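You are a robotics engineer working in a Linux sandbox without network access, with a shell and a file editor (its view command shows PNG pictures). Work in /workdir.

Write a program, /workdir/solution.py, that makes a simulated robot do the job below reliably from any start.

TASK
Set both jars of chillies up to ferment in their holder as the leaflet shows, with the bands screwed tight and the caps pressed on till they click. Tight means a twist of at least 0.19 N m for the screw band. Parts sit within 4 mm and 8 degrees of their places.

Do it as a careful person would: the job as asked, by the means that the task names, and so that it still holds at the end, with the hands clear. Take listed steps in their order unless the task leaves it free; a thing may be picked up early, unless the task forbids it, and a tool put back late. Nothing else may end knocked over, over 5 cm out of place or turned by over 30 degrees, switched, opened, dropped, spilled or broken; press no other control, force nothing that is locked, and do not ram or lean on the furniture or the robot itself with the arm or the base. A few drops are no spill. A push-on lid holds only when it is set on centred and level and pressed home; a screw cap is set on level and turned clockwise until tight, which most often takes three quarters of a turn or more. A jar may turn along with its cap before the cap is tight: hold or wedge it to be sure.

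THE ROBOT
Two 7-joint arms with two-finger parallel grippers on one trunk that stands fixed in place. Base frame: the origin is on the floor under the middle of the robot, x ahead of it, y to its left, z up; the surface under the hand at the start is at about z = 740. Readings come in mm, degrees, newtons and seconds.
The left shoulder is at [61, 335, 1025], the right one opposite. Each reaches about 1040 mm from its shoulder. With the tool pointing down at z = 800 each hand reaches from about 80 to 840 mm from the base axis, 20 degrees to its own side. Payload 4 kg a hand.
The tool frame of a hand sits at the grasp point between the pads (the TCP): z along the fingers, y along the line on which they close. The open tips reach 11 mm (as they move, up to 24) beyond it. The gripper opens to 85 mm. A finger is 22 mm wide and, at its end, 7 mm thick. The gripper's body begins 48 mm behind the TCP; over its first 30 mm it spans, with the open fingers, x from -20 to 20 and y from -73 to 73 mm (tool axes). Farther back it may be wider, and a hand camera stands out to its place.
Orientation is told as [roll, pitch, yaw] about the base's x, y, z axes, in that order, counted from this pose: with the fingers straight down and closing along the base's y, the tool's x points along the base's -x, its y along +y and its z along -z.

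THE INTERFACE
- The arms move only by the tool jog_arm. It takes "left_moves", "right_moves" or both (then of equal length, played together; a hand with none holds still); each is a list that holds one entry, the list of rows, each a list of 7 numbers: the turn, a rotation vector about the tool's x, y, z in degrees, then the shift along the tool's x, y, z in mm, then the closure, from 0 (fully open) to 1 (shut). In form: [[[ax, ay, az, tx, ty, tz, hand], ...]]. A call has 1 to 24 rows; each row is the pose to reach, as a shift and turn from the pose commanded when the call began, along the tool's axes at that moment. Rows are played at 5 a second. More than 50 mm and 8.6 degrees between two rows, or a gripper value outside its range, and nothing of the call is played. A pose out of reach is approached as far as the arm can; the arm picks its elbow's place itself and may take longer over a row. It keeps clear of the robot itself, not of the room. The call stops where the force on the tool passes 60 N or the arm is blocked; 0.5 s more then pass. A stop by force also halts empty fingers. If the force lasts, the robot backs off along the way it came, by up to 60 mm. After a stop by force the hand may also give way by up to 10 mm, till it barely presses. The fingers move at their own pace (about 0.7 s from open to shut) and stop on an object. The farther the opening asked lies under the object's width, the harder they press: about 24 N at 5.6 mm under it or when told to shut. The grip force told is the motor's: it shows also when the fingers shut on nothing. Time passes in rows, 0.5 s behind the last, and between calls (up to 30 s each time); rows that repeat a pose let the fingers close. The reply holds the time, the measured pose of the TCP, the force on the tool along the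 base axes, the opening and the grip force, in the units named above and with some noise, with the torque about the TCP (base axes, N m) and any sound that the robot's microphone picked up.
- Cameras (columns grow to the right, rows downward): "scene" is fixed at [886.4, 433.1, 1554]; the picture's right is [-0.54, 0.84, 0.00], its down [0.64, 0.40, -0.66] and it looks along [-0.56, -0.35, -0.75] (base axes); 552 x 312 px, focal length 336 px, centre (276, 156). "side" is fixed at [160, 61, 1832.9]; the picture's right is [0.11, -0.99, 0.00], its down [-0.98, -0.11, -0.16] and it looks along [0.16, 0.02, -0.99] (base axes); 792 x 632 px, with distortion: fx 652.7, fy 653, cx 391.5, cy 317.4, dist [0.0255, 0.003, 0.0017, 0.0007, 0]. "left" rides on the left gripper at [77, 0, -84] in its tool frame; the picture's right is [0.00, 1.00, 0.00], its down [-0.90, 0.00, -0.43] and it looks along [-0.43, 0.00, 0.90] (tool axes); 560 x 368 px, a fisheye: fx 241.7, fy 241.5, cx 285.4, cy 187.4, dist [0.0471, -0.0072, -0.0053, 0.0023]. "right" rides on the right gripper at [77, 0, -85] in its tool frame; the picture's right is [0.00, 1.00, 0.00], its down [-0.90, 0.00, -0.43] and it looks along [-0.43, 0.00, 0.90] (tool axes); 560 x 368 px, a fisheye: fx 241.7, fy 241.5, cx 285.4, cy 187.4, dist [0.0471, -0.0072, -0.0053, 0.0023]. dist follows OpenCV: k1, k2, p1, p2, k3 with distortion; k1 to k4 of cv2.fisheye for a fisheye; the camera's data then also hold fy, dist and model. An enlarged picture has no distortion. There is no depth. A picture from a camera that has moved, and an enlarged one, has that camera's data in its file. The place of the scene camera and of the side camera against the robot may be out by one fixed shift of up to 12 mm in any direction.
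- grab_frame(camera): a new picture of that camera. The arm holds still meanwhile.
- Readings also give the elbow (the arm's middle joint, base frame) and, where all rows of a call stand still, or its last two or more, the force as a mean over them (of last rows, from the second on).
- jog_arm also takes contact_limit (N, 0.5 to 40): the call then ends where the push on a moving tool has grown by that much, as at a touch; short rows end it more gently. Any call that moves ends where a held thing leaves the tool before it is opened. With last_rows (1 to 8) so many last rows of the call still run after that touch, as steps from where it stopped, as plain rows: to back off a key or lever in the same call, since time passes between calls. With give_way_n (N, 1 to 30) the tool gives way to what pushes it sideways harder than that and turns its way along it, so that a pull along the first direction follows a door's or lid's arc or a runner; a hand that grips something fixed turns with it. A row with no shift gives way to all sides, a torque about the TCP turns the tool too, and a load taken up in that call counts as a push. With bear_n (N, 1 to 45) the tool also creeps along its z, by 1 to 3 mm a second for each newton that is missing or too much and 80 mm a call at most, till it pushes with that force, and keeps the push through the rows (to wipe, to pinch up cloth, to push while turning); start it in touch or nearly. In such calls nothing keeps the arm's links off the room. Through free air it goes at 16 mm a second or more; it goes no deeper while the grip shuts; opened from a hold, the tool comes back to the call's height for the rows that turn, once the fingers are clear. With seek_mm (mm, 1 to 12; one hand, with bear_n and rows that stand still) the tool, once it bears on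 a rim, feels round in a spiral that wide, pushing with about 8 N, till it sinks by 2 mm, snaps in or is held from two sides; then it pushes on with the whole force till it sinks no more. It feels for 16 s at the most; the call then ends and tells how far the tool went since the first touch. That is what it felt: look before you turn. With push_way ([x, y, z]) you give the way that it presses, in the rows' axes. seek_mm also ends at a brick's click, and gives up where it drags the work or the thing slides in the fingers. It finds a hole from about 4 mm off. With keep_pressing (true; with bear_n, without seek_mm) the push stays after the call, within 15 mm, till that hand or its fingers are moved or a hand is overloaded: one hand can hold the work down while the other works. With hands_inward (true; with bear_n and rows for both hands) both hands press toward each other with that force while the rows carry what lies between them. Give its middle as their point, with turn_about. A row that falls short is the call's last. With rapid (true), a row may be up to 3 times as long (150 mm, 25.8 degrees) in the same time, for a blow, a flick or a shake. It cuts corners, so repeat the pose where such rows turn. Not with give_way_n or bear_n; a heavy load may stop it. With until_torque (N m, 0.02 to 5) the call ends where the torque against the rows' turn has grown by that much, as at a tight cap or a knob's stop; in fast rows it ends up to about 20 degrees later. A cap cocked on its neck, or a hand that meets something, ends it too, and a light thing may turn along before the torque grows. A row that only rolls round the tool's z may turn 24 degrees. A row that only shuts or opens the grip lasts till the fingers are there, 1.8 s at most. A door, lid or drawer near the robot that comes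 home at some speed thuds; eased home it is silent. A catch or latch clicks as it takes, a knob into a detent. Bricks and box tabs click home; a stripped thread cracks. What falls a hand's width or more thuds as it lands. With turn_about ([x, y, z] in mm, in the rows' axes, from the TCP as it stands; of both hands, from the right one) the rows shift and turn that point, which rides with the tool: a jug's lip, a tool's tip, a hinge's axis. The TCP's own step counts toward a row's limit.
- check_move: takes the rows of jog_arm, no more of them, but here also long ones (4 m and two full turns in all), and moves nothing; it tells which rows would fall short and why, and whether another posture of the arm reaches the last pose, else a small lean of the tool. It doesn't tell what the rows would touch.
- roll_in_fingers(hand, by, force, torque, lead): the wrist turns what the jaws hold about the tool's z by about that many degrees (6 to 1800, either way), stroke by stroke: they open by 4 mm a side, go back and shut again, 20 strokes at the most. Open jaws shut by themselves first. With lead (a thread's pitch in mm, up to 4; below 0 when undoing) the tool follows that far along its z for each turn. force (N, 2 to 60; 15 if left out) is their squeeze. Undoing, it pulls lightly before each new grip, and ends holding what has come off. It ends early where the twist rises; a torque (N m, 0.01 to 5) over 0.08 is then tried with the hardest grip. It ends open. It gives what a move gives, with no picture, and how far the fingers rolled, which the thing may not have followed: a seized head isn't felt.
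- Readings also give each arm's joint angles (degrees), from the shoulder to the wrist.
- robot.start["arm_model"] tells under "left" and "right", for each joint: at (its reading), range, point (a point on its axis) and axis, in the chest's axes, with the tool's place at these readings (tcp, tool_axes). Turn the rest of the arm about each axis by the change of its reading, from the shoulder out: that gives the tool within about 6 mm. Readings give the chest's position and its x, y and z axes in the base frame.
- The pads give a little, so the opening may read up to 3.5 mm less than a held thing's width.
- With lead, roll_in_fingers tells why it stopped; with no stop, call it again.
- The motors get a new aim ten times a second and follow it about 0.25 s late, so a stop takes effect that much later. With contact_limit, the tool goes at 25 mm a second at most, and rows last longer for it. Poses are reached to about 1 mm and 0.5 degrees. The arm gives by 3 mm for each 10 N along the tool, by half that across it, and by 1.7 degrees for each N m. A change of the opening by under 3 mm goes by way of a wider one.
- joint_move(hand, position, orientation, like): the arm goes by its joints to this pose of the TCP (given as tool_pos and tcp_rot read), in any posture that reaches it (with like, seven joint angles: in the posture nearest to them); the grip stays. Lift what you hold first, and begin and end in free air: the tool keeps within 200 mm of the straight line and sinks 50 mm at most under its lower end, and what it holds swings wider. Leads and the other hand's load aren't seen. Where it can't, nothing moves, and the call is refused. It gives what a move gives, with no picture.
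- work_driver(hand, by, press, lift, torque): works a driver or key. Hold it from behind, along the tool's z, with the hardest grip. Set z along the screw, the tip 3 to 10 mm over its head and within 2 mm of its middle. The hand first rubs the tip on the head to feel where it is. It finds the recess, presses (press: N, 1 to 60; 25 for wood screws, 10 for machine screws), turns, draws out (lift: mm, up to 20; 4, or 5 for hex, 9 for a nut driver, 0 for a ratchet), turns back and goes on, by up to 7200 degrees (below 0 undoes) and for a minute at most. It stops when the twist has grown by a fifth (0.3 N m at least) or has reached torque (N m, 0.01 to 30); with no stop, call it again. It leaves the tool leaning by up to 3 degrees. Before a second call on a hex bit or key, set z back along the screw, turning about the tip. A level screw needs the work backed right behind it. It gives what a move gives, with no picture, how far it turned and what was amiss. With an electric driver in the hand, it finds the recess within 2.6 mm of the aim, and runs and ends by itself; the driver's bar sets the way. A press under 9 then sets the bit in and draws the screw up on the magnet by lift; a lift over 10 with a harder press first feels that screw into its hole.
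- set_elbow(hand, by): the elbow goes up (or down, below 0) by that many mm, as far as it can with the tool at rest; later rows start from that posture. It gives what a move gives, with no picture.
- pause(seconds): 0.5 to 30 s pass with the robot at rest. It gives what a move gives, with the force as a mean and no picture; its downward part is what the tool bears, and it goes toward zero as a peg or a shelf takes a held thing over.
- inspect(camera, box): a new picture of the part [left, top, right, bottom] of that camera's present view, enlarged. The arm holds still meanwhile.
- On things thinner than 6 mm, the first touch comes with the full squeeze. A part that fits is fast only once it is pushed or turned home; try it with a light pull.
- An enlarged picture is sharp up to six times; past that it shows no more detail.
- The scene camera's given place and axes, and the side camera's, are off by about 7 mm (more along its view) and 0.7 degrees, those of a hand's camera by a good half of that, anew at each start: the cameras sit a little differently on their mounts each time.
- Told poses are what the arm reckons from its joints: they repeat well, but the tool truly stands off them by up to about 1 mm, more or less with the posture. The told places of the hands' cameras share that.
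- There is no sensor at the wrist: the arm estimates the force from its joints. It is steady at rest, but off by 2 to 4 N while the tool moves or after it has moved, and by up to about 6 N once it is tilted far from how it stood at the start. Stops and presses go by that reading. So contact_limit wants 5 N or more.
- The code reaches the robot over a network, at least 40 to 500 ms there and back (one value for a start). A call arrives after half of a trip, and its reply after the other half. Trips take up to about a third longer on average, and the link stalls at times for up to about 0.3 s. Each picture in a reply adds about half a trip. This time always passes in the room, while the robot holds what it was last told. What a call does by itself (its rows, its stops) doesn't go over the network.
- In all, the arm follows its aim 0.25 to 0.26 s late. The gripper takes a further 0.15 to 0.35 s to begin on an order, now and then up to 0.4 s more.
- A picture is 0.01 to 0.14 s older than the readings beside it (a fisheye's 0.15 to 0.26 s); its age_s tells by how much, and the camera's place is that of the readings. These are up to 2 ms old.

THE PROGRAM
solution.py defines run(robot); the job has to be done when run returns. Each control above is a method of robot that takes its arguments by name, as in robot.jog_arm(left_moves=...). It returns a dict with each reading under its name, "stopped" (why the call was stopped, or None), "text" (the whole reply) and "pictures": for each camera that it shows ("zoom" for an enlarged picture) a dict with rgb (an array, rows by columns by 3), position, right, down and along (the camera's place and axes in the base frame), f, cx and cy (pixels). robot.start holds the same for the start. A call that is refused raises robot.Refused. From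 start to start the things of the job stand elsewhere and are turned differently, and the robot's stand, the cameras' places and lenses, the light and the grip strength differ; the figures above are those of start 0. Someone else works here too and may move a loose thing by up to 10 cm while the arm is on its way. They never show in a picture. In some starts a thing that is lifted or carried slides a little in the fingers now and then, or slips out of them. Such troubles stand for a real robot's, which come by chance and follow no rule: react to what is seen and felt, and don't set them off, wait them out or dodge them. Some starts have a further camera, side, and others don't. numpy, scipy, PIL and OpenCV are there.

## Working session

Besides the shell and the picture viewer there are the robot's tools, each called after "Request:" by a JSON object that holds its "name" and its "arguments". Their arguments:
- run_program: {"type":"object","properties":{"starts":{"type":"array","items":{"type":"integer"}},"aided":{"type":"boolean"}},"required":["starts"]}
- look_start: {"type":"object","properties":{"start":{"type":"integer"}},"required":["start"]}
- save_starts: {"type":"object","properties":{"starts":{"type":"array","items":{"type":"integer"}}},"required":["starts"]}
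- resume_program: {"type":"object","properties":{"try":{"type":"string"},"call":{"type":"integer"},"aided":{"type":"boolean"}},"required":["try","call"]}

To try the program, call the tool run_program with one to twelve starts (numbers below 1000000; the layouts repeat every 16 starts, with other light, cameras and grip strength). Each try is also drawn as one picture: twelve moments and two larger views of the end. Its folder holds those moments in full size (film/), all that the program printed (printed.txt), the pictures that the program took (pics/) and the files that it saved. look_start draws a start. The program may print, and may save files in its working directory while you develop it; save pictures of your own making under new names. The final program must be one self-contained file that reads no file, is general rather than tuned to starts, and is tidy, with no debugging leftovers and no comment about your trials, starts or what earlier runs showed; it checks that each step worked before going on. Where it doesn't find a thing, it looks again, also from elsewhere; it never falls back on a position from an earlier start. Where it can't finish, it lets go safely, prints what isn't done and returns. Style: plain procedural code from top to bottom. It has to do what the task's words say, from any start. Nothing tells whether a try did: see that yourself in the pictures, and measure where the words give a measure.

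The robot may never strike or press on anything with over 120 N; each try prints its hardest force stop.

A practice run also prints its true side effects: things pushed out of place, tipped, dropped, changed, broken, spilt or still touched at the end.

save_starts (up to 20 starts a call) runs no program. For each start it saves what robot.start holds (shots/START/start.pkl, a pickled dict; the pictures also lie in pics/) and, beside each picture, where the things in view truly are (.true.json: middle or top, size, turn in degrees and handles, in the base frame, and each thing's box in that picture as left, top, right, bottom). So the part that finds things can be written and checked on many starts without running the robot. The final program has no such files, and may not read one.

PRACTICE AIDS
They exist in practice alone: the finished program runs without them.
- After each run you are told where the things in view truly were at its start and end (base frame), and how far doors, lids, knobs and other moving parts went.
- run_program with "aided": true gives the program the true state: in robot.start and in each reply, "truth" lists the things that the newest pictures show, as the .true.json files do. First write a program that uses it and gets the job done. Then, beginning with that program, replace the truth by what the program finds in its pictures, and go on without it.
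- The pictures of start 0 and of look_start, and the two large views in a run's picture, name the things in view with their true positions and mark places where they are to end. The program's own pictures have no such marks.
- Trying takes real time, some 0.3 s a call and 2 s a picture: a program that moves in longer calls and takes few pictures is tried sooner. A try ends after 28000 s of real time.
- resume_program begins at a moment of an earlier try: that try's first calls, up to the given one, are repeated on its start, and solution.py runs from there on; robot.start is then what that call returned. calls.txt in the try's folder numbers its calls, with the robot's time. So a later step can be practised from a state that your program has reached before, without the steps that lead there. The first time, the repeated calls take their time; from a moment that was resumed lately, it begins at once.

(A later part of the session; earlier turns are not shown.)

```bash
cd /workdir; cat dev/b_vis.py
```

```text
# ---------------------------------------------------------------- pictures

def remounted(pic, mount):
    """The picture with its camera shifted and turned by the mounting error."""
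    return {**pic, 'eye': pic['eye'] + mount[:3] @ pic['axes'], 'axes': turn(mount[3:6]) @ pic['axes']}


def prepare(raw, white):
    """A white-balanced picture with its pinhole camera."""
    u, _, vt = np.linalg.svd(np.array([raw['right'], raw['down'], raw['along']]))
    image = cv2.GaussianBlur((raw['rgb'] / white).astype(np.float32), (0, 0), .8)
    smooth = cv2.GaussianBlur(image, (0, 0), .8) + .03
    tones = np.log(smooth[..., 0] / smooth[..., 1]), np.log(smooth[..., 2] / smooth[..., 1]), smooth.max(2) - .03
    return dict(image=image, tones=tones, eye=np.array(raw['position'], float), axes=u @ vt, f=raw['f'],
                centre=np.array([raw['cx'], raw['cy']]) - .5, clear=np.ones(image.shape[:2], np.float32), layers={})


def project(pic, points):
    c = (points - pic['eye']) @ pic['axes'].T
    return c[..., :2] / np.maximum(c[..., 2:], 1) * pic['f'] + pic['centre']


def sample(image, uv, border=cv2.BORDER_CONSTANT):
    uv = uv.astype(np.float32)
    return cv2.remap(image, uv[..., 0], uv[..., 1], cv2.INTER_LINEAR, borderMode=border)


def layer(pic, name):
    """How much each pixel shows a colour, a thin bright line, or a jar's tint."""
    if name not in pic['layers']:
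        red, blue, _ = pic['tones']
        if name == 'ridge':
            size = 2 * int(3 * pic['f'] / (pic['eye'][2] - HOLDER_Z)) + 1
            value = np.minimum(6 * cv2.morphologyEx(pic['image'].min(2), cv2.MORPH_TOPHAT, np.ones((size, size))), 1)
        elif name == 'red tint':
            value = np.clip(red - .3, 0, .5)
        elif name == 'green tint':
            value = np.clip(-red - .5 * np.maximum(blue, -.4) - .15, 0, .4)
        else:
            value = np.all([(t > low) & (t < high) for t, (low, high) in zip(pic['tones'], COLOURS[name])], 0)
        pic['layers'][name] = value.astype(np.float32)
    return pic['layers'][name]


def plan_grid(centre, half, step):
    x, y = np.meshgrid(*[c + np.arange(-h, h + 1, step) for c, h in zip(centre[:2], half)])
    return np.dstack([x, y, np.zeros_like(x)])


def from_above(pic, image, grid, z):
    """The image laid onto the level plane z."""
    return sample(image * pic['clear'], project(pic, grid + z * UP))


def across(pic, points, tangents):
    """Where outline points lie in the picture, with the directions along and across the outline."""
    uv = project(pic, points)
    along = unit(project(pic, points + .1 * tangents) - uv)
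    return uv, along, along[:, ::-1] * [1, -1]


def contrast(difference, sense):
    return np.linalg.norm(difference, axis=2) if sense is None else np.maximum(difference * sense[:, None], 0)


def find_edges(pic, points, tangents, image, sense, reach):
    """The best edge within reach (pixels) of each outline point: place, normal and weight."""
    uv, along, normal = across(pic, points, tangents)
    step = .5 if reach < 6 else 1.0
    s = np.arange(-reach - 1, reach + 1.01, step)
    line = uv[:, None] + s[:, None] * normal[:, None]
    profile = sum(sample(image, line + a * along[:, None], cv2.BORDER_REPLICATE) for a in (-1.5, 0, 1.5)) / 3
    g = 100 * contrast(profile[:, 2:] - profile[:, :-2], sense) / step
    s = s[1:-1]
    peak = g * (g >= np.roll(g, 1, 1)) * (g >= np.roll(g, -1, 1))
    k = 1 + np.argmax((np.sqrt(peak) * np.exp(-.7 * (s / reach) ** 2))[:, 1:-1], axis=1)
    i = np.arange(len(k))
    before, top, after = g[i, k - 1], g[i, k], g[i, k + 1]
    shift = s[k] + step * np.clip(.5 * (before - after) / np.minimum(before - 2 * top + after, -1e-6), -1, 1)
    weight = np.clip((peak[i, k] - 1) / 4, 0, 1) * (sample(pic['clear'], uv[None])[0] > .99)
    return uv + shift[:, None] * normal, normal, weight


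# ---------------------------------------------------------------- fitting the parts

def in_sight(shape, points, eye):
    """Which points of a part its own body does not hide; all in the part's frame."""
    ray = points[:, None] + unit(eye - points)[:, None] * np.r_[np.arange(.8, 6, .6), np.arange(6, 70, 2)][:, None]
    r, z = np.hypot(ray[..., 0], ray[..., 1]), ray[..., 2]
    hidden = [((r > r0 + .1 * np.sign(r0 - .01)) & (r < r1 - .1) & (z > z0 + .1) & (z < z1 - .1)).any(1)
              for r0, r1, z0, z1 in shape['solids']]
    return ~np.any(hidden, 0)


def outline(pic, part):
    """The part's visible edges (points, tangents), the image that shows them, and their sense in it."""
    shape, frame = SHAPES[part['kind']], turn(lean_to(part['axis']))
    eye = (pic['eye'] - part['pos']) @ frame
    curves = [circle(r, z, max(16, int(2.4 * r))) for r, z in shape['rings']]
    distance, bearing = np.hypot(*eye[:2]), np.degrees(np.arctan2(eye[1], eye[0]))
    for r, z0, z1 in shape['walls']:
        if distance > 1.05 * r:
            z = np.linspace(z0, z1, int((z1 - z0) / 2.6) + 2)[1:-1, None]
            for side in (-1, 1):
                curves.append((r * heading(bearing + side * np.degrees(np.arccos(r / distance))) + z * UP, UP + 0 * z))
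    points, tangents = np.vstack([c[0] for c in curves]), np.vstack([c[1] for c in curves])
    keep, image, sense = in_sight(shape, points, eye), pic['image'], None
    if 'tint' in shape:
        # A jar shows its label from the front, and its chillies in full colour only through the mouth.
        r_chillies, r_mouth = (np.hypot(*(eye + (points - eye) * ((z - eye[2]) / (points[:, 2:] - eye[2])))[:, :2].T)
                               for z in (70, 100))
        facing = (unit(points[:, :2]) * unit(eye - points)[:, :2]).sum(1) > .06
        keep &= np.where(points[:, 2] < 50, facing, (r_chillies < 25.6) & (r_mouth < 21.6))
        image, sense = layer(pic, shape['tint']), np.repeat(shape['colour_inside'], [len(c[0]) for c in curves])[keep]
    return points[keep] @ frame.T + part['pos'], tangents[keep] @ frame.T, image, sense


def pixels_per_mm(pic, part):
    return pic['f'] / np.linalg.norm(pic['eye'] - middle(part))


def match(pic, part, reach):
    """The part's outline points and the edges found within reach (mm) of them."""
    curve, pixels = outline(pic, part), max(1.5, np.round(reach * pixels_per_mm(pic, part)))
    return curve[0], pixels, *find_edges(pic, *curve, pixels)


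def slide(pic, part, span):
    """The part shifted on the level, by up to span, to where its outline meets the most contrast."""
    points, tangents, image, sense = outline(pic, part)
    shifts = plan_grid((0, 0), (span, span), 1.5).reshape(-1, 3)
    uv = project(pic, points[:, None] + shifts)
    step = across(pic, points, tangents)[2][:, None] * 1.2 * pixels_per_mm(pic, part)
    votes = contrast(sample(image, uv + step, cv2.BORDER_REPLICATE) - sample(image, uv - step, cv2.BORDER_REPLICATE), sense)
    return dict(part, pos=part['pos'] + shifts[np.argmax((np.minimum(votes, .15) * sample(pic['clear'], uv)).sum(0))])


def rate(pic, part):
    """From 0 to 1: how well the picture shows the part's edges and colours at this pose."""
    shape, frame = SHAPES[part['kind']], turn(lean_to(part['axis']))
    points, reach, edges, _, weight = match(pic, part, .5)
    uv = project(pic, points)
    shown = sample(pic['clear'], uv[None])[0] > .99
    if shown.mean() < .5:
        return 0.0
    on_edge = np.sqrt(weight) * (np.linalg.norm(edges - uv, axis=1) < .75 * reach)
    colours = []
    for colour, r, z in shape['skin']:
        points = circle(r, z, 32)[0]
        uv = project(pic, points @ frame.T + part['pos'])[None]
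        keep = in_sight(shape, points, (pic['eye'] - part['pos']) @ frame) & (sample(pic['clear'], uv)[0] > .99)
        if keep.sum() > 4:
            colours.append(sample(layer(pic, colour), uv)[0, keep].mean())
    return float(on_edge[shown].mean() * min(1, 1.25 * np.mean(colours or [0])))


def fit(pics, part, reach=3.0, slack=(30, 10, 20)):
    """Moves a part onto its edges in the pictures; slack is how far it may go sideways, up and in tilt."""
    first, part = part, dict(part)
    stiffness = np.square(3 / np.array([slack[0], slack[0], slack[1]] + [np.radians(slack[2])] * 3))
    for near in [r for r in (8, 5.5, 4, 3, 2, 1.3, .8, .5, .4) if r <= reach]:
        rows, gaps, weights, scales = [], [], [], []
        for pic in pics:
            points, pixels, edges, normal, weight = match(pic, part, near)
            c = (points - pic['eye']) @ pic['axes'].T
            pull = np.c_[normal, -(normal * c[:, :2]).sum(1) / c[:, 2]] * (pic['f'] / c[:, 2:]) @ pic['axes']
            rows.append(np.c_[pull, np.cross(points - part['pos'], pull)])
            gaps.append(((edges - project(pic, points)) * normal).sum(1))
            weights.append(weight)
            scales.append(np.full(len(weight), max(.7, pixels / 3)))
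        rows, gaps, weights, scales = (np.concatenate(a) for a in (rows, gaps, weights, scales))
        strayed = np.r_[part['pos'] - first['pos'], np.cross(first['axis'], part['axis'])]
        x = np.zeros(6)
        for _ in range(5):
            w = weights / (1 + ((rows @ x - gaps) / scales) ** 2) / scales ** 2
            x = np.linalg.solve(rows.T @ (w[:, None] * rows) + np.diag(stiffness), rows.T @ (w * gaps) - stiffness * strayed)
        part.update(pos=part['pos'] + x[:3], axis=turn(np.degrees(x[3:])) @ part['axis'])
    part['score'] = np.mean([rate(pic, part) for pic in pics])
    return part


def spots(pic, kind, grid, face=None):
    """Places, best first, where the picture shows the telling face of this kind of part."""
    colour, r0, r1, z = face or SHAPES[kind]['spot']
    step = grid[0, 1, 0] - grid[0, 0, 0]
    r = np.hypot(*np.mgrid[-20:21, -20:21]) * step
    inside, around = (r >= r0) & (r <= r1), (r > r1 + 3) & (r < r1 + 8) | (r < r0 - 3)
    plane = from_above(pic, layer(pic, colour), grid, BOARD_Z - 3 + z)
    response = cv2.filter2D(plane, -1, inside / inside.sum() - around / around.sum())
    peaks = np.argwhere((response > .2) & (response == cv2.dilate(response, np.ones((15, 15)))))
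    peaks = sorted(peaks, key=lambda p: -response[tuple(p)])[:6]
    return [grid[tuple(p)] + (BOARD_Z - 3 + z) * UP for p in peaks]


def ground(board, points):
    """The height of the board or the table under these points."""
    return np.where((points[..., :2] @ board[:, :2].T < board[:, 2]).all(-1), BOARD_Z, TABLE_Z)


def hover_gap(board, part):
    """How far the part floats above the ground; negative if it sinks in."""
    points = surface(part)
    return (points[:, 2] - ground(board, points)).min()


def settled(board, part, eye):
    """The part moved along the line of sight until it rests on the ground."""
    ray = middle(part) - eye
    return dict(part, pos=part['pos'] - ray * hover_gap(board, part) / ray[2])


def rest_axes(board, kind, spot):
    """The ways a part may rest here: upright, tipped off the edge of the board, or lying."""
    if kind in ('bell', 'cup'):
        return [UP] + [heading(way) for way in range(0, 180 if kind == 'bell' else 360, 30)]
    outside = board[:, :2] @ spot[:2] - board[:, 2]
    edges = [np.r_[edge[:2], 0] for edge, d in zip(board, outside) if -15 < d < radius(kind) + 15]
    ways = edges + ([unit(sum(edges))] if len(edges) > 1 else [])
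    tilts = (11, 17) if 'jar' in kind else (13, 21, 29)
    return [UP] + [unit(UP + way * np.tan(np.radians(t))) for way in ways for t in tilts]


def best_pose(pic, board, kind, spot, axes):
    """The best fit of a part seen at the spot, starting from each of these axes."""
    best = dict(score=-1)
    for axis in axes:
        seen = SHAPES[kind]['spot'][3] if axis[2] else height(kind) / 2
        part = settled(board, dict(kind=kind, pos=spot - seen * axis, axis=axis), pic['eye'])
        part = settled(board, slide(pic, part, 12), pic['eye'])
        part = fit([pic], part, 3, (30, 3, 3 if axis is UP else 8))
        part['score'] -= min(.15, .025 * max(0, abs(hover_gap(board, part)) - 2)) + .03 * (axis is not UP)
        best = max(best, part, key=lambda p: p['score'])
        if best['score'] > .9 and axis is UP:
            break
    return best


def detect(pic, board, kind, grid, lying=False):
    """All parts of this kind that the picture shows on or beside the board."""
    found = []
    for face in [None] + [('pale', 0, 13, 16)] * (lying and kind == 'cup'):
        for spot in spots(pic, kind, grid, face):
            if (board[:, :2] @ spot[:2] - board[:, 2]).max() < 150:
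                axes = rest_axes(board, kind, spot)
                if kind == 'cup':
                    axes = axes[1:] if face else axes[:1]
                found.append(best_pose(pic, board, kind, spot, axes))
    return [part for part in found if part['score'] > GOOD_SCORE]


def strongest(candidates, wanted):
    """The best-rated parts that do not overlap, no more of each kind than wanted."""
    kept = []
    for part in sorted(candidates, key=lambda p: -p['score']):
        apart = all(np.linalg.norm((middle(part) - middle(p))[:2]) > .7 * (radius(part['kind']) + radius(p['kind']))
                    for p in kept)
        if apart and sum(p['kind'] == part['kind'] for p in kept) < wanted[part['kind']]:
            kept.append(part)
    return kept


# ---------------------------------------------------------------- holder, board and leaflet

def disc(size):
    return cv2.getStructuringElement(cv2.MORPH_ELLIPSE, (size, size))


def regions(mask, grid):
    """The contours (x, y) of a mask's regions, largest first."""
    contours = cv2.findContours(mask.astype(np.uint8), cv2.RETR_EXTERNAL, cv2.CHAIN_APPROX_NONE)[0]
    return [grid[c[:, 0, 1], c[:, 0, 0], :2].astype(np.float32) for c in sorted(contours, key=cv2.contourArea)[::-1]]


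def spot_holder(pic):
    """A rough (x, y, yaw) of the holder, a white block of known size; None if it does not show."""
    grid = plan_grid(pic['eye'], (450, 450), 3)
    plane = from_above(pic, pic['image'].min(2), grid, HOLDER_Z)
    best, least = None, 45
    for level in np.percentile(plane[plane > 0], range(40, 96, 5)):
        for contour in regions(cv2.morphologyEx(np.uint8(plane > level), cv2.MORPH_OPEN, np.ones((9, 9))), grid):
            (x, y), (a, b), angle = cv2.minAreaRect(contour)
            misfit = abs(min(a, b) - 2 * HOLDER_HALF[0]) + abs(max(a, b) - 2 * HOLDER_HALF[1])
            misfit += 100 * (1 - cv2.contourArea(contour) / max(a * b, 1))
            if misfit < least:
                best, least = np.array([x, y, (angle + (90 if a > b else 0) + 90) % 180 - 90]), misfit
    return best


def on_holder(holder, points):
    """Points given from the middle of the holder's top, in the base frame."""
    return np.asarray(points, float) @ turn(holder[2] * UP).T + [holder[0], holder[1], HOLDER_Z]


def fit_holder(pics, holder, mount_free):
    """Fits the holder's (x, y, yaw), and the camera's mounting error if it is free; also tells how well."""
    along, curves = np.linspace(-.93, .93, 30)[:, None], []
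    for side in (-1, 1):
        rim, tangents = circle(POCKET_RADIUS, 0, 48)
        curves.append((rim + [0, side * POCKET_OFFSET, 0], tangents))
        for out, way, (a, b) in ((0, 90, HOLDER_HALF), (90, 0, HOLDER_HALF[::-1])):
            curves.append((side * a * heading(out) + along * b * heading(way), heading(way) + 0 * along))
    points, tangents = np.vstack([c[0] for c in curves]), np.vstack([c[1] for c in curves])
    stiffness = np.r_[2, 2, 2, 20, 20, 20] * (1 if mount_free else 1e3)
    x = np.r_[np.zeros(6), holder]
    for reach in (24, 16, 10, 6, 3, 2):
        found = [find_edges(remounted(pic, x), on_holder(x[6:], points), tangents @ turn(x[8] * UP).T,
                            pic['image'], None, reach) for pic in pics]

        def gaps(x):
            return np.concatenate([((project(remounted(pic, x), on_holder(x[6:], points)) - edges) * normal).sum(1)
                                   for pic, (edges, normal, _) in zip(pics, found)])

        def cost(x):
            r = weights * gaps(x) / scale
            return np.r_[np.sign(r) * scale * np.sqrt(np.log1p(r * r)), x[:6] * stiffness]

        weights, scale = np.concatenate([f[2] for f in found]), max(1, reach / 3)
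        x = least_squares(cost, x).x
    return x[:6], x[6:], np.mean((np.abs(gaps(x)) < 1.5) & (weights > .3))


def shared_view(pics, colour, grid):
    """Where every picture that covers a place of the board's level shows this colour."""
    seen = np.array([from_above(pic, 1.0, grid, BOARD_Z - 1) > .99 for pic in pics])
    shows = np.array([from_above(pic, layer(pic, colour), grid, BOARD_Z - 1) > .5 for pic in pics])
    return seen.any(0) & (shows | ~seen).all(0), (shows & seen).any(0)


def find_board(pics, grid):
    """The blue board's four edges, each as its outward normal (x, y) and its offset."""
    blue = cv2.morphologyEx(np.uint8(shared_view(pics, 'blue', grid)[1]), cv2.MORPH_OPEN, disc(7))
    contour = regions(cv2.morphologyEx(blue, cv2.MORPH_CLOSE, disc(7)), grid)[0]
    corners, edges = cv2.boxPoints(cv2.minAreaRect(contour)), []
    for a, b in zip(corners, np.roll(corners, 1, 0)):
        normal = unit((a + b) / 2 - corners.mean(0))
        dx, dy, x, y = cv2.fitLine(contour[(a - contour) @ normal < 15], cv2.DIST_L1, 0, .01, .01)[:, 0]
        normal = np.array([dy, -dx]) * np.sign(np.dot([dy, -dx], normal))
        edges.append([*normal, normal @ [x, y] + 1])
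    return np.array(edges, float)


def find_fixtures(pics, grid, holder, board, parts):
    """Points (x, y, z, wanted clearance) on the low white things around, and on the standing leaflet."""
    pale = shared_view(pics, 'pale', grid)[0]
    front = board[np.argmin(board[:, 0])]
    pale &= grid[..., :2] @ front[:2] < front[2]
    pale &= (np.abs((grid - on_holder(holder, [0, 0, 0])) @ turn(holder[2] * UP))[..., :2] > np.add(HOLDER_HALF, 14)).any(2)
    for part in parts:
        pale &= cKDTree(surface(part)[:, :2]).query(grid[..., :2], distance_upper_bound=12)[0] > 12
    pale = cv2.morphologyEx(np.uint8(pale), cv2.MORPH_OPEN, disc(5))
    fixtures = [np.c_[grid[::2, ::2][pale[::2, ::2] > 0][:, :2], np.tile([BOARD_Z + 17, 5], (pale[::2, ::2].sum(), 1))]]
    sheets = [c for c in regions(cv2.morphologyEx(pale, cv2.MORPH_CLOSE, disc(9)), grid) if cv2.contourArea(c) > 8000]
    if sheets:
        contour = min(sheets, key=lambda c: np.linalg.norm(c - holder[:2], axis=1).min())
        depths = {way: contour @ heading(way)[:2] for way in range(-60, 61)}
        way = max(depths, key=lambda w: (depths[w] < depths[w].min() + 7).sum())
        foot = contour[depths[way] < depths[way].min() + 10] @ heading(way + 90)[:2]
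        s, z = (a.reshape(-1, 1) for a in np.mgrid[foot.min() - 15:foot.max() + 20:10, 0:271:10])
        wall = s * heading(way + 90) + (depths[way].min() + .33 * z) * heading(way) + (TABLE_Z + z) * UP
        fixtures.append(np.c_[wall, np.full(len(wall), 20)])
    return np.vstack(fixtures)
```

```bash
cd /workdir; cat dev/x_core.py; echo ------; cat dev/x_mech.py; echo ------; cat dev/x_run.py; echo -----; cat dev/off.py; echo -----; cat dev/t_surv.py; echo ----; cat dev/t_close.py; echo ----; cat dev/lg.sh; cat dev/mont.py; ls runs
```

```text
import time, pickle, json
import numpy as np, cv2
from scipy.spatial.transform import Rotation as Rot
def print(*a):
    with open('log.txt','a') as f: f.write(' '.join(map(str,a))+'\n')
R0=np.diag([-1.,1.,-1.])
S={'left':dict(grip=0.),'right':dict(grip=0.)}
SH={'left':np.array([61,335.]),'right':np.array([61,-335.])}
def az(h,p): return np.degrees(np.arctan2(p[1]-SH[h][1],p[0]-SH[h][0]))
def split(R):
    z=-R[:,2]; ax=np.cross([0,0,1],z); n=np.linalg.norm(ax)
    lean=ax/max(n,1e-12)*np.degrees(np.arctan2(n,z[2]))
    Y=Rot.from_rotvec(lean,degrees=True).as_matrix().T@R@R0
    return np.degrees(np.arctan2(Y[1,0],Y[0,0])),lean
def ori(yaw,lean=(0,0,0)):
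    return Rot.from_rotvec(lean,degrees=True).as_matrix()@Rot.from_euler('z',yaw,degrees=True).as_matrix()@R0
def note(r):
    S['last']=r
    for h in ('left','right'):
        if h+'_tool_pos' in r:
            s=S[h]
            s.update(p=np.array(r[h+'_tool_pos'],float),R=Rot.from_euler('xyz',r[h+'_tcp_rot'],degrees=True).as_matrix()@R0,q=r.get(h+'_joint angles'),w=r.get(h+'_gripper_width'))
            yaw,s['lean']=split(s['R'])
            guess=az(h,s['p'])-180+s['q'][6]*(1 if h=='right' else -1)
            s['yaw']=yaw+360*round((guess-yaw)/360)
    return r
def say(tag,h,r):
    s=S[h]
    print(tag,h,s['p'],'yaw %.1f'%s['yaw'],s['lean'][:2].round(1),'q7',s['q'][6],'F',r.get(h+'_contact_force'),'T',r.get(h+'_wrist_torque'),'w',s['w'],r.get(h+'_grip_force'),'t',r['time'],[l for l in r['text'].split('\n') if not l.startswith(('left_','right_','chest','time','left joints','right joints'))] or '')
def resync(h,g=1.):
    s=S[h]
    if 'cp' not in s or np.linalg.norm(s['cp']-s['p'])>3: g=1.
    if g==1: s.update(cp=s['p'].copy(),cyaw=s['yaw'],clean=s['lean'].copy())
    else:
        for k in ('p','yaw','lean'): s['c'+k]=s['c'+k]+g*(s[k]-s['c'+k])
def go(robot,h,p=None,yaw=None,lean=None,grip=None,step=45,hold=0,free=True,**kw):
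    s=S[h]
    if 'cp' not in s: resync(h)
    if grip is not None: s['grip']=grip
    p=s['cp'].copy() if p is None else np.array(p,float)
    yaw=s['cyaw'] if yaw is None else yaw
    lean=s['clean'] if lean is None else np.array(lean,float)
    while True:
        p0,y0,l0=s['cp'],s['cyaw'],s['clean']; Rc=ori(y0,l0)
        n=max(1,int(np.ceil(max(np.linalg.norm(p-p0)/step,(abs(yaw-y0)+np.linalg.norm(lean-l0))/8.3))))
        m=min(n,24-hold)
        rows=[]
        for k in range(1,m+1):
            a=k/n; R=ori(y0+a*(yaw-y0),l0+a*(lean-l0))
            rows.append([*Rot.from_matrix(Rc.T@R).as_rotvec(degrees=True),*(Rc.T@(p-p0)*a),s['grip']])
        rows+= [rows[-1]]*hold
        r=note(robot.jog_arm(**{h+'_moves':[np.array(rows).tolist()]},**kw))
        s.update(cp=p0+a*(p-p0),cyaw=y0+a*(yaw-y0),clean=l0+a*(lean-l0))
        if r['stopped'] or 'bear_n' in kw: resync(h)
        elif free and np.linalg.norm(p-p0)>5: resync(h,.3)
        say('go %s'%p.round(1),h,r)
        if m==n or r['stopped']: return r
CAMP=np.array([77,0,-84.5]); CAMR=np.array([[0,1,0],[-.9034,0,-.4287],[-.4287,0,.9034]])
def fish(h,X):
    s=S[h]; c=CAMR@(s['R'].T@(np.array(X,float)-s['p'])-CAMP)
    th=np.arctan2(np.hypot(c[0],c[1]),c[2]); k=[0.0471,-0.0072,-0.0053,0.0023]
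    td=th*(1+k[0]*th**2+k[1]*th**4+k[2]*th**6+k[3]*th**8)
    pic=S['start']['pictures'][h]
    u=c[:2]/max(1e-9,np.hypot(c[0],c[1]))*td*pic['f']+[pic['cx'],pic['cy']]
    return u,np.linalg.norm(c),pic
LOG=[]
def zoom(robot,h,X,half,tag=''):
    u,d,pic=fish(h,X); a=pic['f']*np.arctan(half/d); H,W=pic['rgb'].shape[:2]
    box=[int(max(0,u[0]-a)),int(max(0,u[1]-a)),int(min(W,u[0]+a)),int(min(H,u[1]+a))]
    r=robot.inspect(camera=h,box=box); p=r['pictures']['zoom']
    print('zoom',tag,box,p['f'],p['cx'],p['cy'],p['rgb'].shape)
    LOG.append(dict(tag=tag,hand=h,X=list(map(float,X)),p=S[h]['p'].tolist(),R=S[h]['R'].tolist(),w=S[h]['w'],q=S[h]['q'],pos=list(map(float,p['position'])),truth=r.get('truth')))
    json.dump(LOG,open('log.json','w'))
    return p
def aim(X,yaw,lean,dist,off=25):
    R=ori(yaw,lean); d=np.array([-np.sin(np.radians(off)),0,np.cos(np.radians(off))])
    return np.array(X,float)-R@(CAMP+dist*d)
------
np.set_printoptions(precision=2,suppress=True,linewidth=200)
CAL={}
Z0=[0,0,0]
def tip(w): return np.sqrt(55**2-(w/2-7)**2)-31.1
def clos(w): return float(np.clip(1-w/85,0,1))
def look(robot,h,X,half,tag=''): return corrected(topic(zoom(robot,h,X,half,tag)),CAL[h])
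N=[0]
def measure(robot,h,k,pos,axis=UP,upright=0,tag=''):
    sh=SHAPES[k]; p=look(robot,h,pos+axis*sh['h']/2,75 if k=='jar' else 48,tag+k)
    a,b=fit([p],sh,pos,axis,(20,14,10,6,3,2),upright); N[0]+=1
    cv2.imwrite('fit_%02d_%s%s.png'%(N[0],tag,k),draw(p,sh,a,b)[:,:,::-1])
    s=S[h]; print('  FIT',tag,k,a,np.degrees(b[:2]),'moved',a-pos,'in tool',(a-s['p'])@s['R'],np.degrees((b@s['R'])[:2]))
    return a,b
def exact(robot,h,p,yaw=None,lean=Z0,n=3):
    for i in range(1):
        go(robot,h,p,yaw,lean)
        if np.linalg.norm((S[h]['p']-p)[:2])<.3 and np.linalg.norm(S[h]['lean']-lean)<.3: break
def watch(robot,tag,z=860):
    zoom(robot,'right',[*S['pocket'][:2],z],70,'watch '+tag); tr(LOG[-1])
def calib(robot,h,hc):
    pics=[]
    for yaw,lean,dist in [(-90,[0,0,0],330),(-90,[0,0,0],225),(-180,[0,0,0],225),(-270,[0,0,0],225),(-270,[0,0,0],330)]:
        go(robot,h,aim(hc,yaw,lean,dist,20),yaw,lean); pics.append(topic(zoom(robot,h,hc,125,'calib')))
    x,m=calibrate(pics,np.r_[hc,0]); CAL[h]=x; print('CAL',x,m); return x
GR={'jar':(58,45,100),'weight':(14,17,26),'lid':(20,12,24),'band':(56,2,16),'cup':(32,44,66),'bell':(22,27,36),'cap':(39,2.5,12)}
def pick(robot,h,k,X,yaw):
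    w,tz,ht=GR[k]
    go(robot,h,[*S[h]['cp'][:2],1000]); go(robot,h,[X[0],X[1],1000],yaw,Z0,grip=0)
    go(robot,h,[X[0],X[1],X[2]+ht+75],yaw,Z0,grip=clos(w+22))
    pos,ax=measure(robot,h,k,np.array(X,float),upright=300)
    if k=='jar': pos=np.array(X,float)+[-.3,-.3,0]
    g=pos+UP*(tz+tip(w))
    go(robot,h,g+[0,0,ht-tz+8],yaw,Z0); exact(robot,h,g,yaw)
    go(robot,h,grip=1,hold=3)
    rel=(pos-S[h]['p'])@S[h]['R']
    go(robot,h,S[h]['cp']+[0,0,30],step=15); go(robot,h,[*S[h]['cp'][:2],1030])
    s=S[h]; a,b=measure(robot,h,k,s['p']+s['R']@rel,tag='held ')
    return (a-s['p'])@s['R'] if k!='jar' else rel*[1,0,1]
def over(robot,h,k,rel,target,yaw):
    R=ori(yaw); go(robot,h,[*(target-R@rel)[:2],1030],yaw,Z0)
    exact(robot,h,target-R@rel,yaw)
def down(robot,h,dz,lim,step=3):
    return go(robot,h,S[h]['cp']-[0,0,dz],step=step,contact_limit=lim)
def release(robot,h,k,extra=12):
    go(robot,h,grip=clos(GR[k][0]+extra),hold=3); go(robot,h,S[h]['cp']+[0,0,70],step=20)
def state(save=None,load=None):
    if save: pickle.dump(({k:v for k,v in S.items()},CAL),open(save,'wb'))
    if load:
        a,b=pickle.load(open(load,'rb')); S.update(a); CAL.update(b)

def tr(r,*names):
    T=r.get('truth'); T=T['things'] if isinstance(T,dict) else T
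    for t in T or []:
        if np.hypot(*(np.array(t['centre'][:2])-S['pocket'][:2]))<30: print('   TRUTH',{k:v for k,v in t.items() if k not in('box','size')})
------
def run(robot):
    state(load='/workdir/runs/010_start30/state.pkl'); note(robot.start); h='left'; resync(h)
    c=S[h]['p'].copy(); c[:2]=[569.6,163.2]
    def see(): zoom(robot,'left',[*c[:2],860],70,'w'); tr(LOG[-1])
    go(robot,h,grip=clos(72),hold=2)
    go(robot,h,c+[0,0,160],-170,Z0)
    g='right'; resync(g); P=np.array([c[0]-10,c[1],815]); L=[0,-52,0]
    go(robot,g,[400,0,1050],-200,Z0); go(robot,g,[400,60,1000],0,Z0)
    go(robot,g,P+[-70,0,70],0,L,grip=0); go(robot,g,P,step=10); go(robot,g,P)
    go(robot,g,grip=1,hold=3); see()
    go(robot,h,c+[0,0,30]); go(robot,h,c,step=10); go(robot,h,c); go(robot,h,grip=1,hold=3); see()
    robot.grab_frame(camera='scene')
    state(save='state.pkl')
    for i in range(16):
        go(robot,h,yaw=S[h]['cyaw']-(1.5 if i<10 else 4),hold=2,free=False); r=S['last']; print('     right T',r['right_wrist_torque'],r['right_tcp_rot']); see()
    go(robot,h,grip=clos(72),hold=2); see()
-----
import sys,pickle,json,glob,time,re
import numpy as np, cv2
np.set_printoptions(precision=2,suppress=True,linewidth=200)
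exec(open('/workdir/dev/a_head.py').read()+open('/workdir/dev/b_vis.py').read())
sys.path.insert(0,'/workdir/dev'); from mont import mont
C=pickle.load(open('/workdir/dev/cal.pkl','rb'))
def raw(f):
    j=json.load(open(f[:-4]+'.json')); j['rgb']=cv2.imread(f)[:,:,::-1].copy(); return j
def dataset(d):
    L=json.load(open(d+'/log.json')); F=sorted(glob.glob(d+'/pics/*zoom.png'))
    for l,f in zip(L,F): l['file']=f
    return L
WH={}
def white(d,h):
    if (d,h) not in WH:
        m=C[d,h]; W=[]
        for l in dataset(d):
            if l['hand']==h and l['tag']=='calib':
                p=remounted(prepare(raw(l['file']),np.ones(3)),m); W.append(np.median(sample(p['image'],project(p,m[6:9]+circle(15,0,20)[0])[None])[0],0))
        W=np.mean(W,0); WH[d,h]=W/W[1]*200
    return WH[d,h]
def tip(w): return np.sqrt(55**2-(w/2-7)**2)-31.1
def getpic(d,l):
    r=raw(l['file']); p=remounted(prepare(r,white(d,l['hand'])),C[d,l['hand']]); p['rgb']=r['rgb']
    w=l['w']
    for s in (-1,1):
        for hx,th,z1 in ((12,8,1),(20,32,-30)):
            P=np.array([[x,s*y,z] for x in (-hx,hx) for y in (w/2-1,w/2+th+7) for z in (tip(w)+z1,-60)])@np.array(l['R']).T+l['p']
            cv2.fillConvexPoly(p['clear'],cv2.convexHull(project(p,P).astype(np.int32)),0)
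    return p
def kindof(n): return n[:-11]+' jar' if n.endswith('jar') else n.split()[-1]
def truths(l): return [dict(t,kind=kindof(t['name'])) for t in l['truth'] if kindof(t['name']) in SHAPES]
def draw(pic,part,im=None,col=(0,255,0),rad=12):
    im=pic['rgb'].copy() if im is None else im
    for u in project(pic,match(pic,part,1)[0]): cv2.circle(im,tuple((u*16).round().astype(int)),rad,col,-1,cv2.LINE_AA,4)
    return im

def trueboard(d):
    c=C[d,'left'][6:9]-[50,0,0]
    return np.array([[1,0,c[0]+160],[-1,0,160-c[0]],[0,1,c[1]+380],[0,-1,380-c[1]]])
-----
exec(open('dev/off.py').read())
ims=[];lab=[]
for d in sorted({k[0] for k in C}):
    if sys.argv[1:] and d.split('start')[-1] not in sys.argv[1:]: continue
    L=dataset(d); t0=time.time()
    f=L[0]; H0=spot_holder(prepare(raw(f['file']),np.full(3,200.)))
    Ls=[l for l in L if l['tag']=='survey']; pics=[getpic(d,l) for l in Ls]
    H=np.r_[C[d,'left'][6:8],0]; grid=plan_grid(H,(360,560),2)
    board=find_board(pics,grid); t1=time.time()
    cand=[c for p in pics for k in SHAPES for c in detect(p,board,k,grid,True)]; t2=time.time()
    W={k:1 if 'jar' in k else 2 for k in SHAPES}; parts=strongest(cand,W)
    T={}
    for l in Ls:
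        for t in truths(l): T[tuple(t['centre'])]=t
    print(d[5:],'holder',H0-H,'board',(board[:,2]-board[:,:2]@(H[:2]-[50,0])).round(1),np.degrees(np.arctan2(board[:,1],board[:,0])).round(1),'n',len(parts),len(T),'time %.1f %.1f'%(t1-t0,t2-t1))
    mn=1
    for t in T.values():
        c=[p for p in parts if p['kind']==t['kind'] and np.linalg.norm(middle(p)-t['centre'])<15]
        if not c: print('   MISS',t['kind'],t['centre'],t['tilt']); continue
        e=middle(c[0])-t['centre']; mn=min(mn,c[0]['score'])
        if abs(e).max()>4.5 or abs(tilt(c[0])-t['tilt'])>7 or c[0]['score']<.65: print('   off',t['kind'],e,'tilt %.0f/%d score %.2f'%(tilt(c[0]),t['tilt'],c[0]['score']))
    fp=[(c['kind'],round(c['score'],2),middle(c).round().tolist(),any(c is p for p in parts)) for c in cand if not any(c['kind']==t['kind'] and np.linalg.norm(middle(c)-t['centre'])<15 for t in T.values())]
    print('   false',sorted(fp,key=lambda a:-a[1])[:3])
    fx=find_fixtures(pics,grid,H,board,parts)
    seen=np.array([from_above(p,1.0,grid,749) for p in pics]); im=sum(sample(p['rgb'].astype(np.float32),project(p,grid+749*UP))*s[...,None] for p,s in zip(pics,seen))/np.maximum(seen.sum(0),1e-3)[...,None]
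    im=np.ascontiguousarray(im.astype(np.uint8)); px=lambda P:((P[:2]-grid[0,0,:2])/2).round().astype(int)
    for P in fx:
        if P[3]<10 or P[2] in (740,1000): im[np.clip(px(P)[1],0,560),np.clip(px(P)[0],0,360)]=(255,0,255) if P[3]<10 else (255,0,0)
    for p in parts: cv2.circle(im,tuple(map(int,px(middle(p)))),int(radius(p['kind'])/2),(0,255,0),1)
    ims.append(im); lab.append(d[5:])
mont(ims,'/tmp/m2.png',5,None,lab)
----
exec(open('dev/off.py').read())
only=sys.argv[1:]; R={}; ims=[];lab=[]
for d in sorted({k[0] for k in C}):
    for l in dataset(d):
        k=kindof(l['tag'])
        if k not in SHAPES or (only and k.split()[-1] not in only): continue
        T=[t for t in truths(l) if t['kind']==k]
        if not T: continue
        t=min(T,key=lambda t:np.linalg.norm(np.array(t['centre'])-l['X']))
        if np.linalg.norm(np.array(t['centre'])-l['X'])>10: continue
        p=getpic(d,l); t0=time.time()
        F=detect(p,trueboard(d),k,plan_grid(np.array(l['X']),(45,45),1.5),True)
        if not F: print('NOSPOT',d,k,t['tilt']); ims.append(p['rgb']); lab.append('nospot'); continue
        b=max(F,key=lambda f:f['score']); b=fit([p],b,1.3,(30,3,10))
        e=middle(b)-t['centre']; ta=angle_between(UP,b['axis'])
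        R.setdefault(k,[]).append([*e,ta-t['tilt'],b['score'],time.time()-t0])
        if np.abs(e[:2]).max()>3 or abs(e[2])>4 or abs(ta-t['tilt'])>4 or b['score']<.6:
            print(d[5:],k,e,'tilt %.1f/%d score %.2f'%(ta,t['tilt'],b['score'])); ims.append(draw(p,b,rad=22)); lab.append(d[5:]+k)
for k,v in R.items(): v=np.array(v); print(k,len(v),'med',np.median(v,0),'mad',1.48*np.median(abs(v-np.median(v,0)),0),'minscore',v[:,4].min().round(2))
if ims: mont(ims[:15],'/tmp/m.png',5,360,lab)
----
#!/bin/bash
grep -v "pickling\|grommet\|^zoom" $1/log.txt | sed "s/'name': //; s/'centre': //; s/'foot_top_z': //; s/   TRUTH/   T/" | cut -c1-${2:-260}
import sys
from PIL import Image, ImageDraw
def mont(files,out,cols=3,size=None,labels=None):
    ims=[Image.open(f).convert('RGB') if isinstance(f,str) else Image.fromarray(f) for f in files]
    if size: ims=[im.resize((size,int(im.height*size/im.width)),Image.LANCZOS) for im in ims]
    w=max(i.width for i in ims); h=max(i.height for i in ims)
    W=Image.new('RGB',(w*cols,h*((len(ims)+cols-1)//cols)))
    d=ImageDraw.Draw(W)
    for i,im in enumerate(ims):
        W.paste(im,((i%cols)*w,(i//cols)*h))
        l=labels[i] if labels else (files[i].split('/')[-1] if isinstance(files[i],str) else str(i))
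        d.rectangle([(i%cols)*w,(i//cols)*h,(i%cols)*w+6*len(l)+4,(i//cols)*h+12],fill=(0,0,0))
        d.text(((i%cols)*w+2,(i//cols)*h),l,fill=(255,255,0))
    W.save(out)
if __name__=='__main__':
    mont(sys.argv[4:],sys.argv[1],int(sys.argv[2]),int(sys.argv[3]) or None)
002_start0
003_start0
004_start0
004_start12
004_start3
005_start1
005_start10
005_start11
005_start13
005_start15
005_start2
005_start7
006_start14
007_start14
007_start4
008_start14
008_start30
008_start46
009_start30
010_start30
011_start30
012_start30
```

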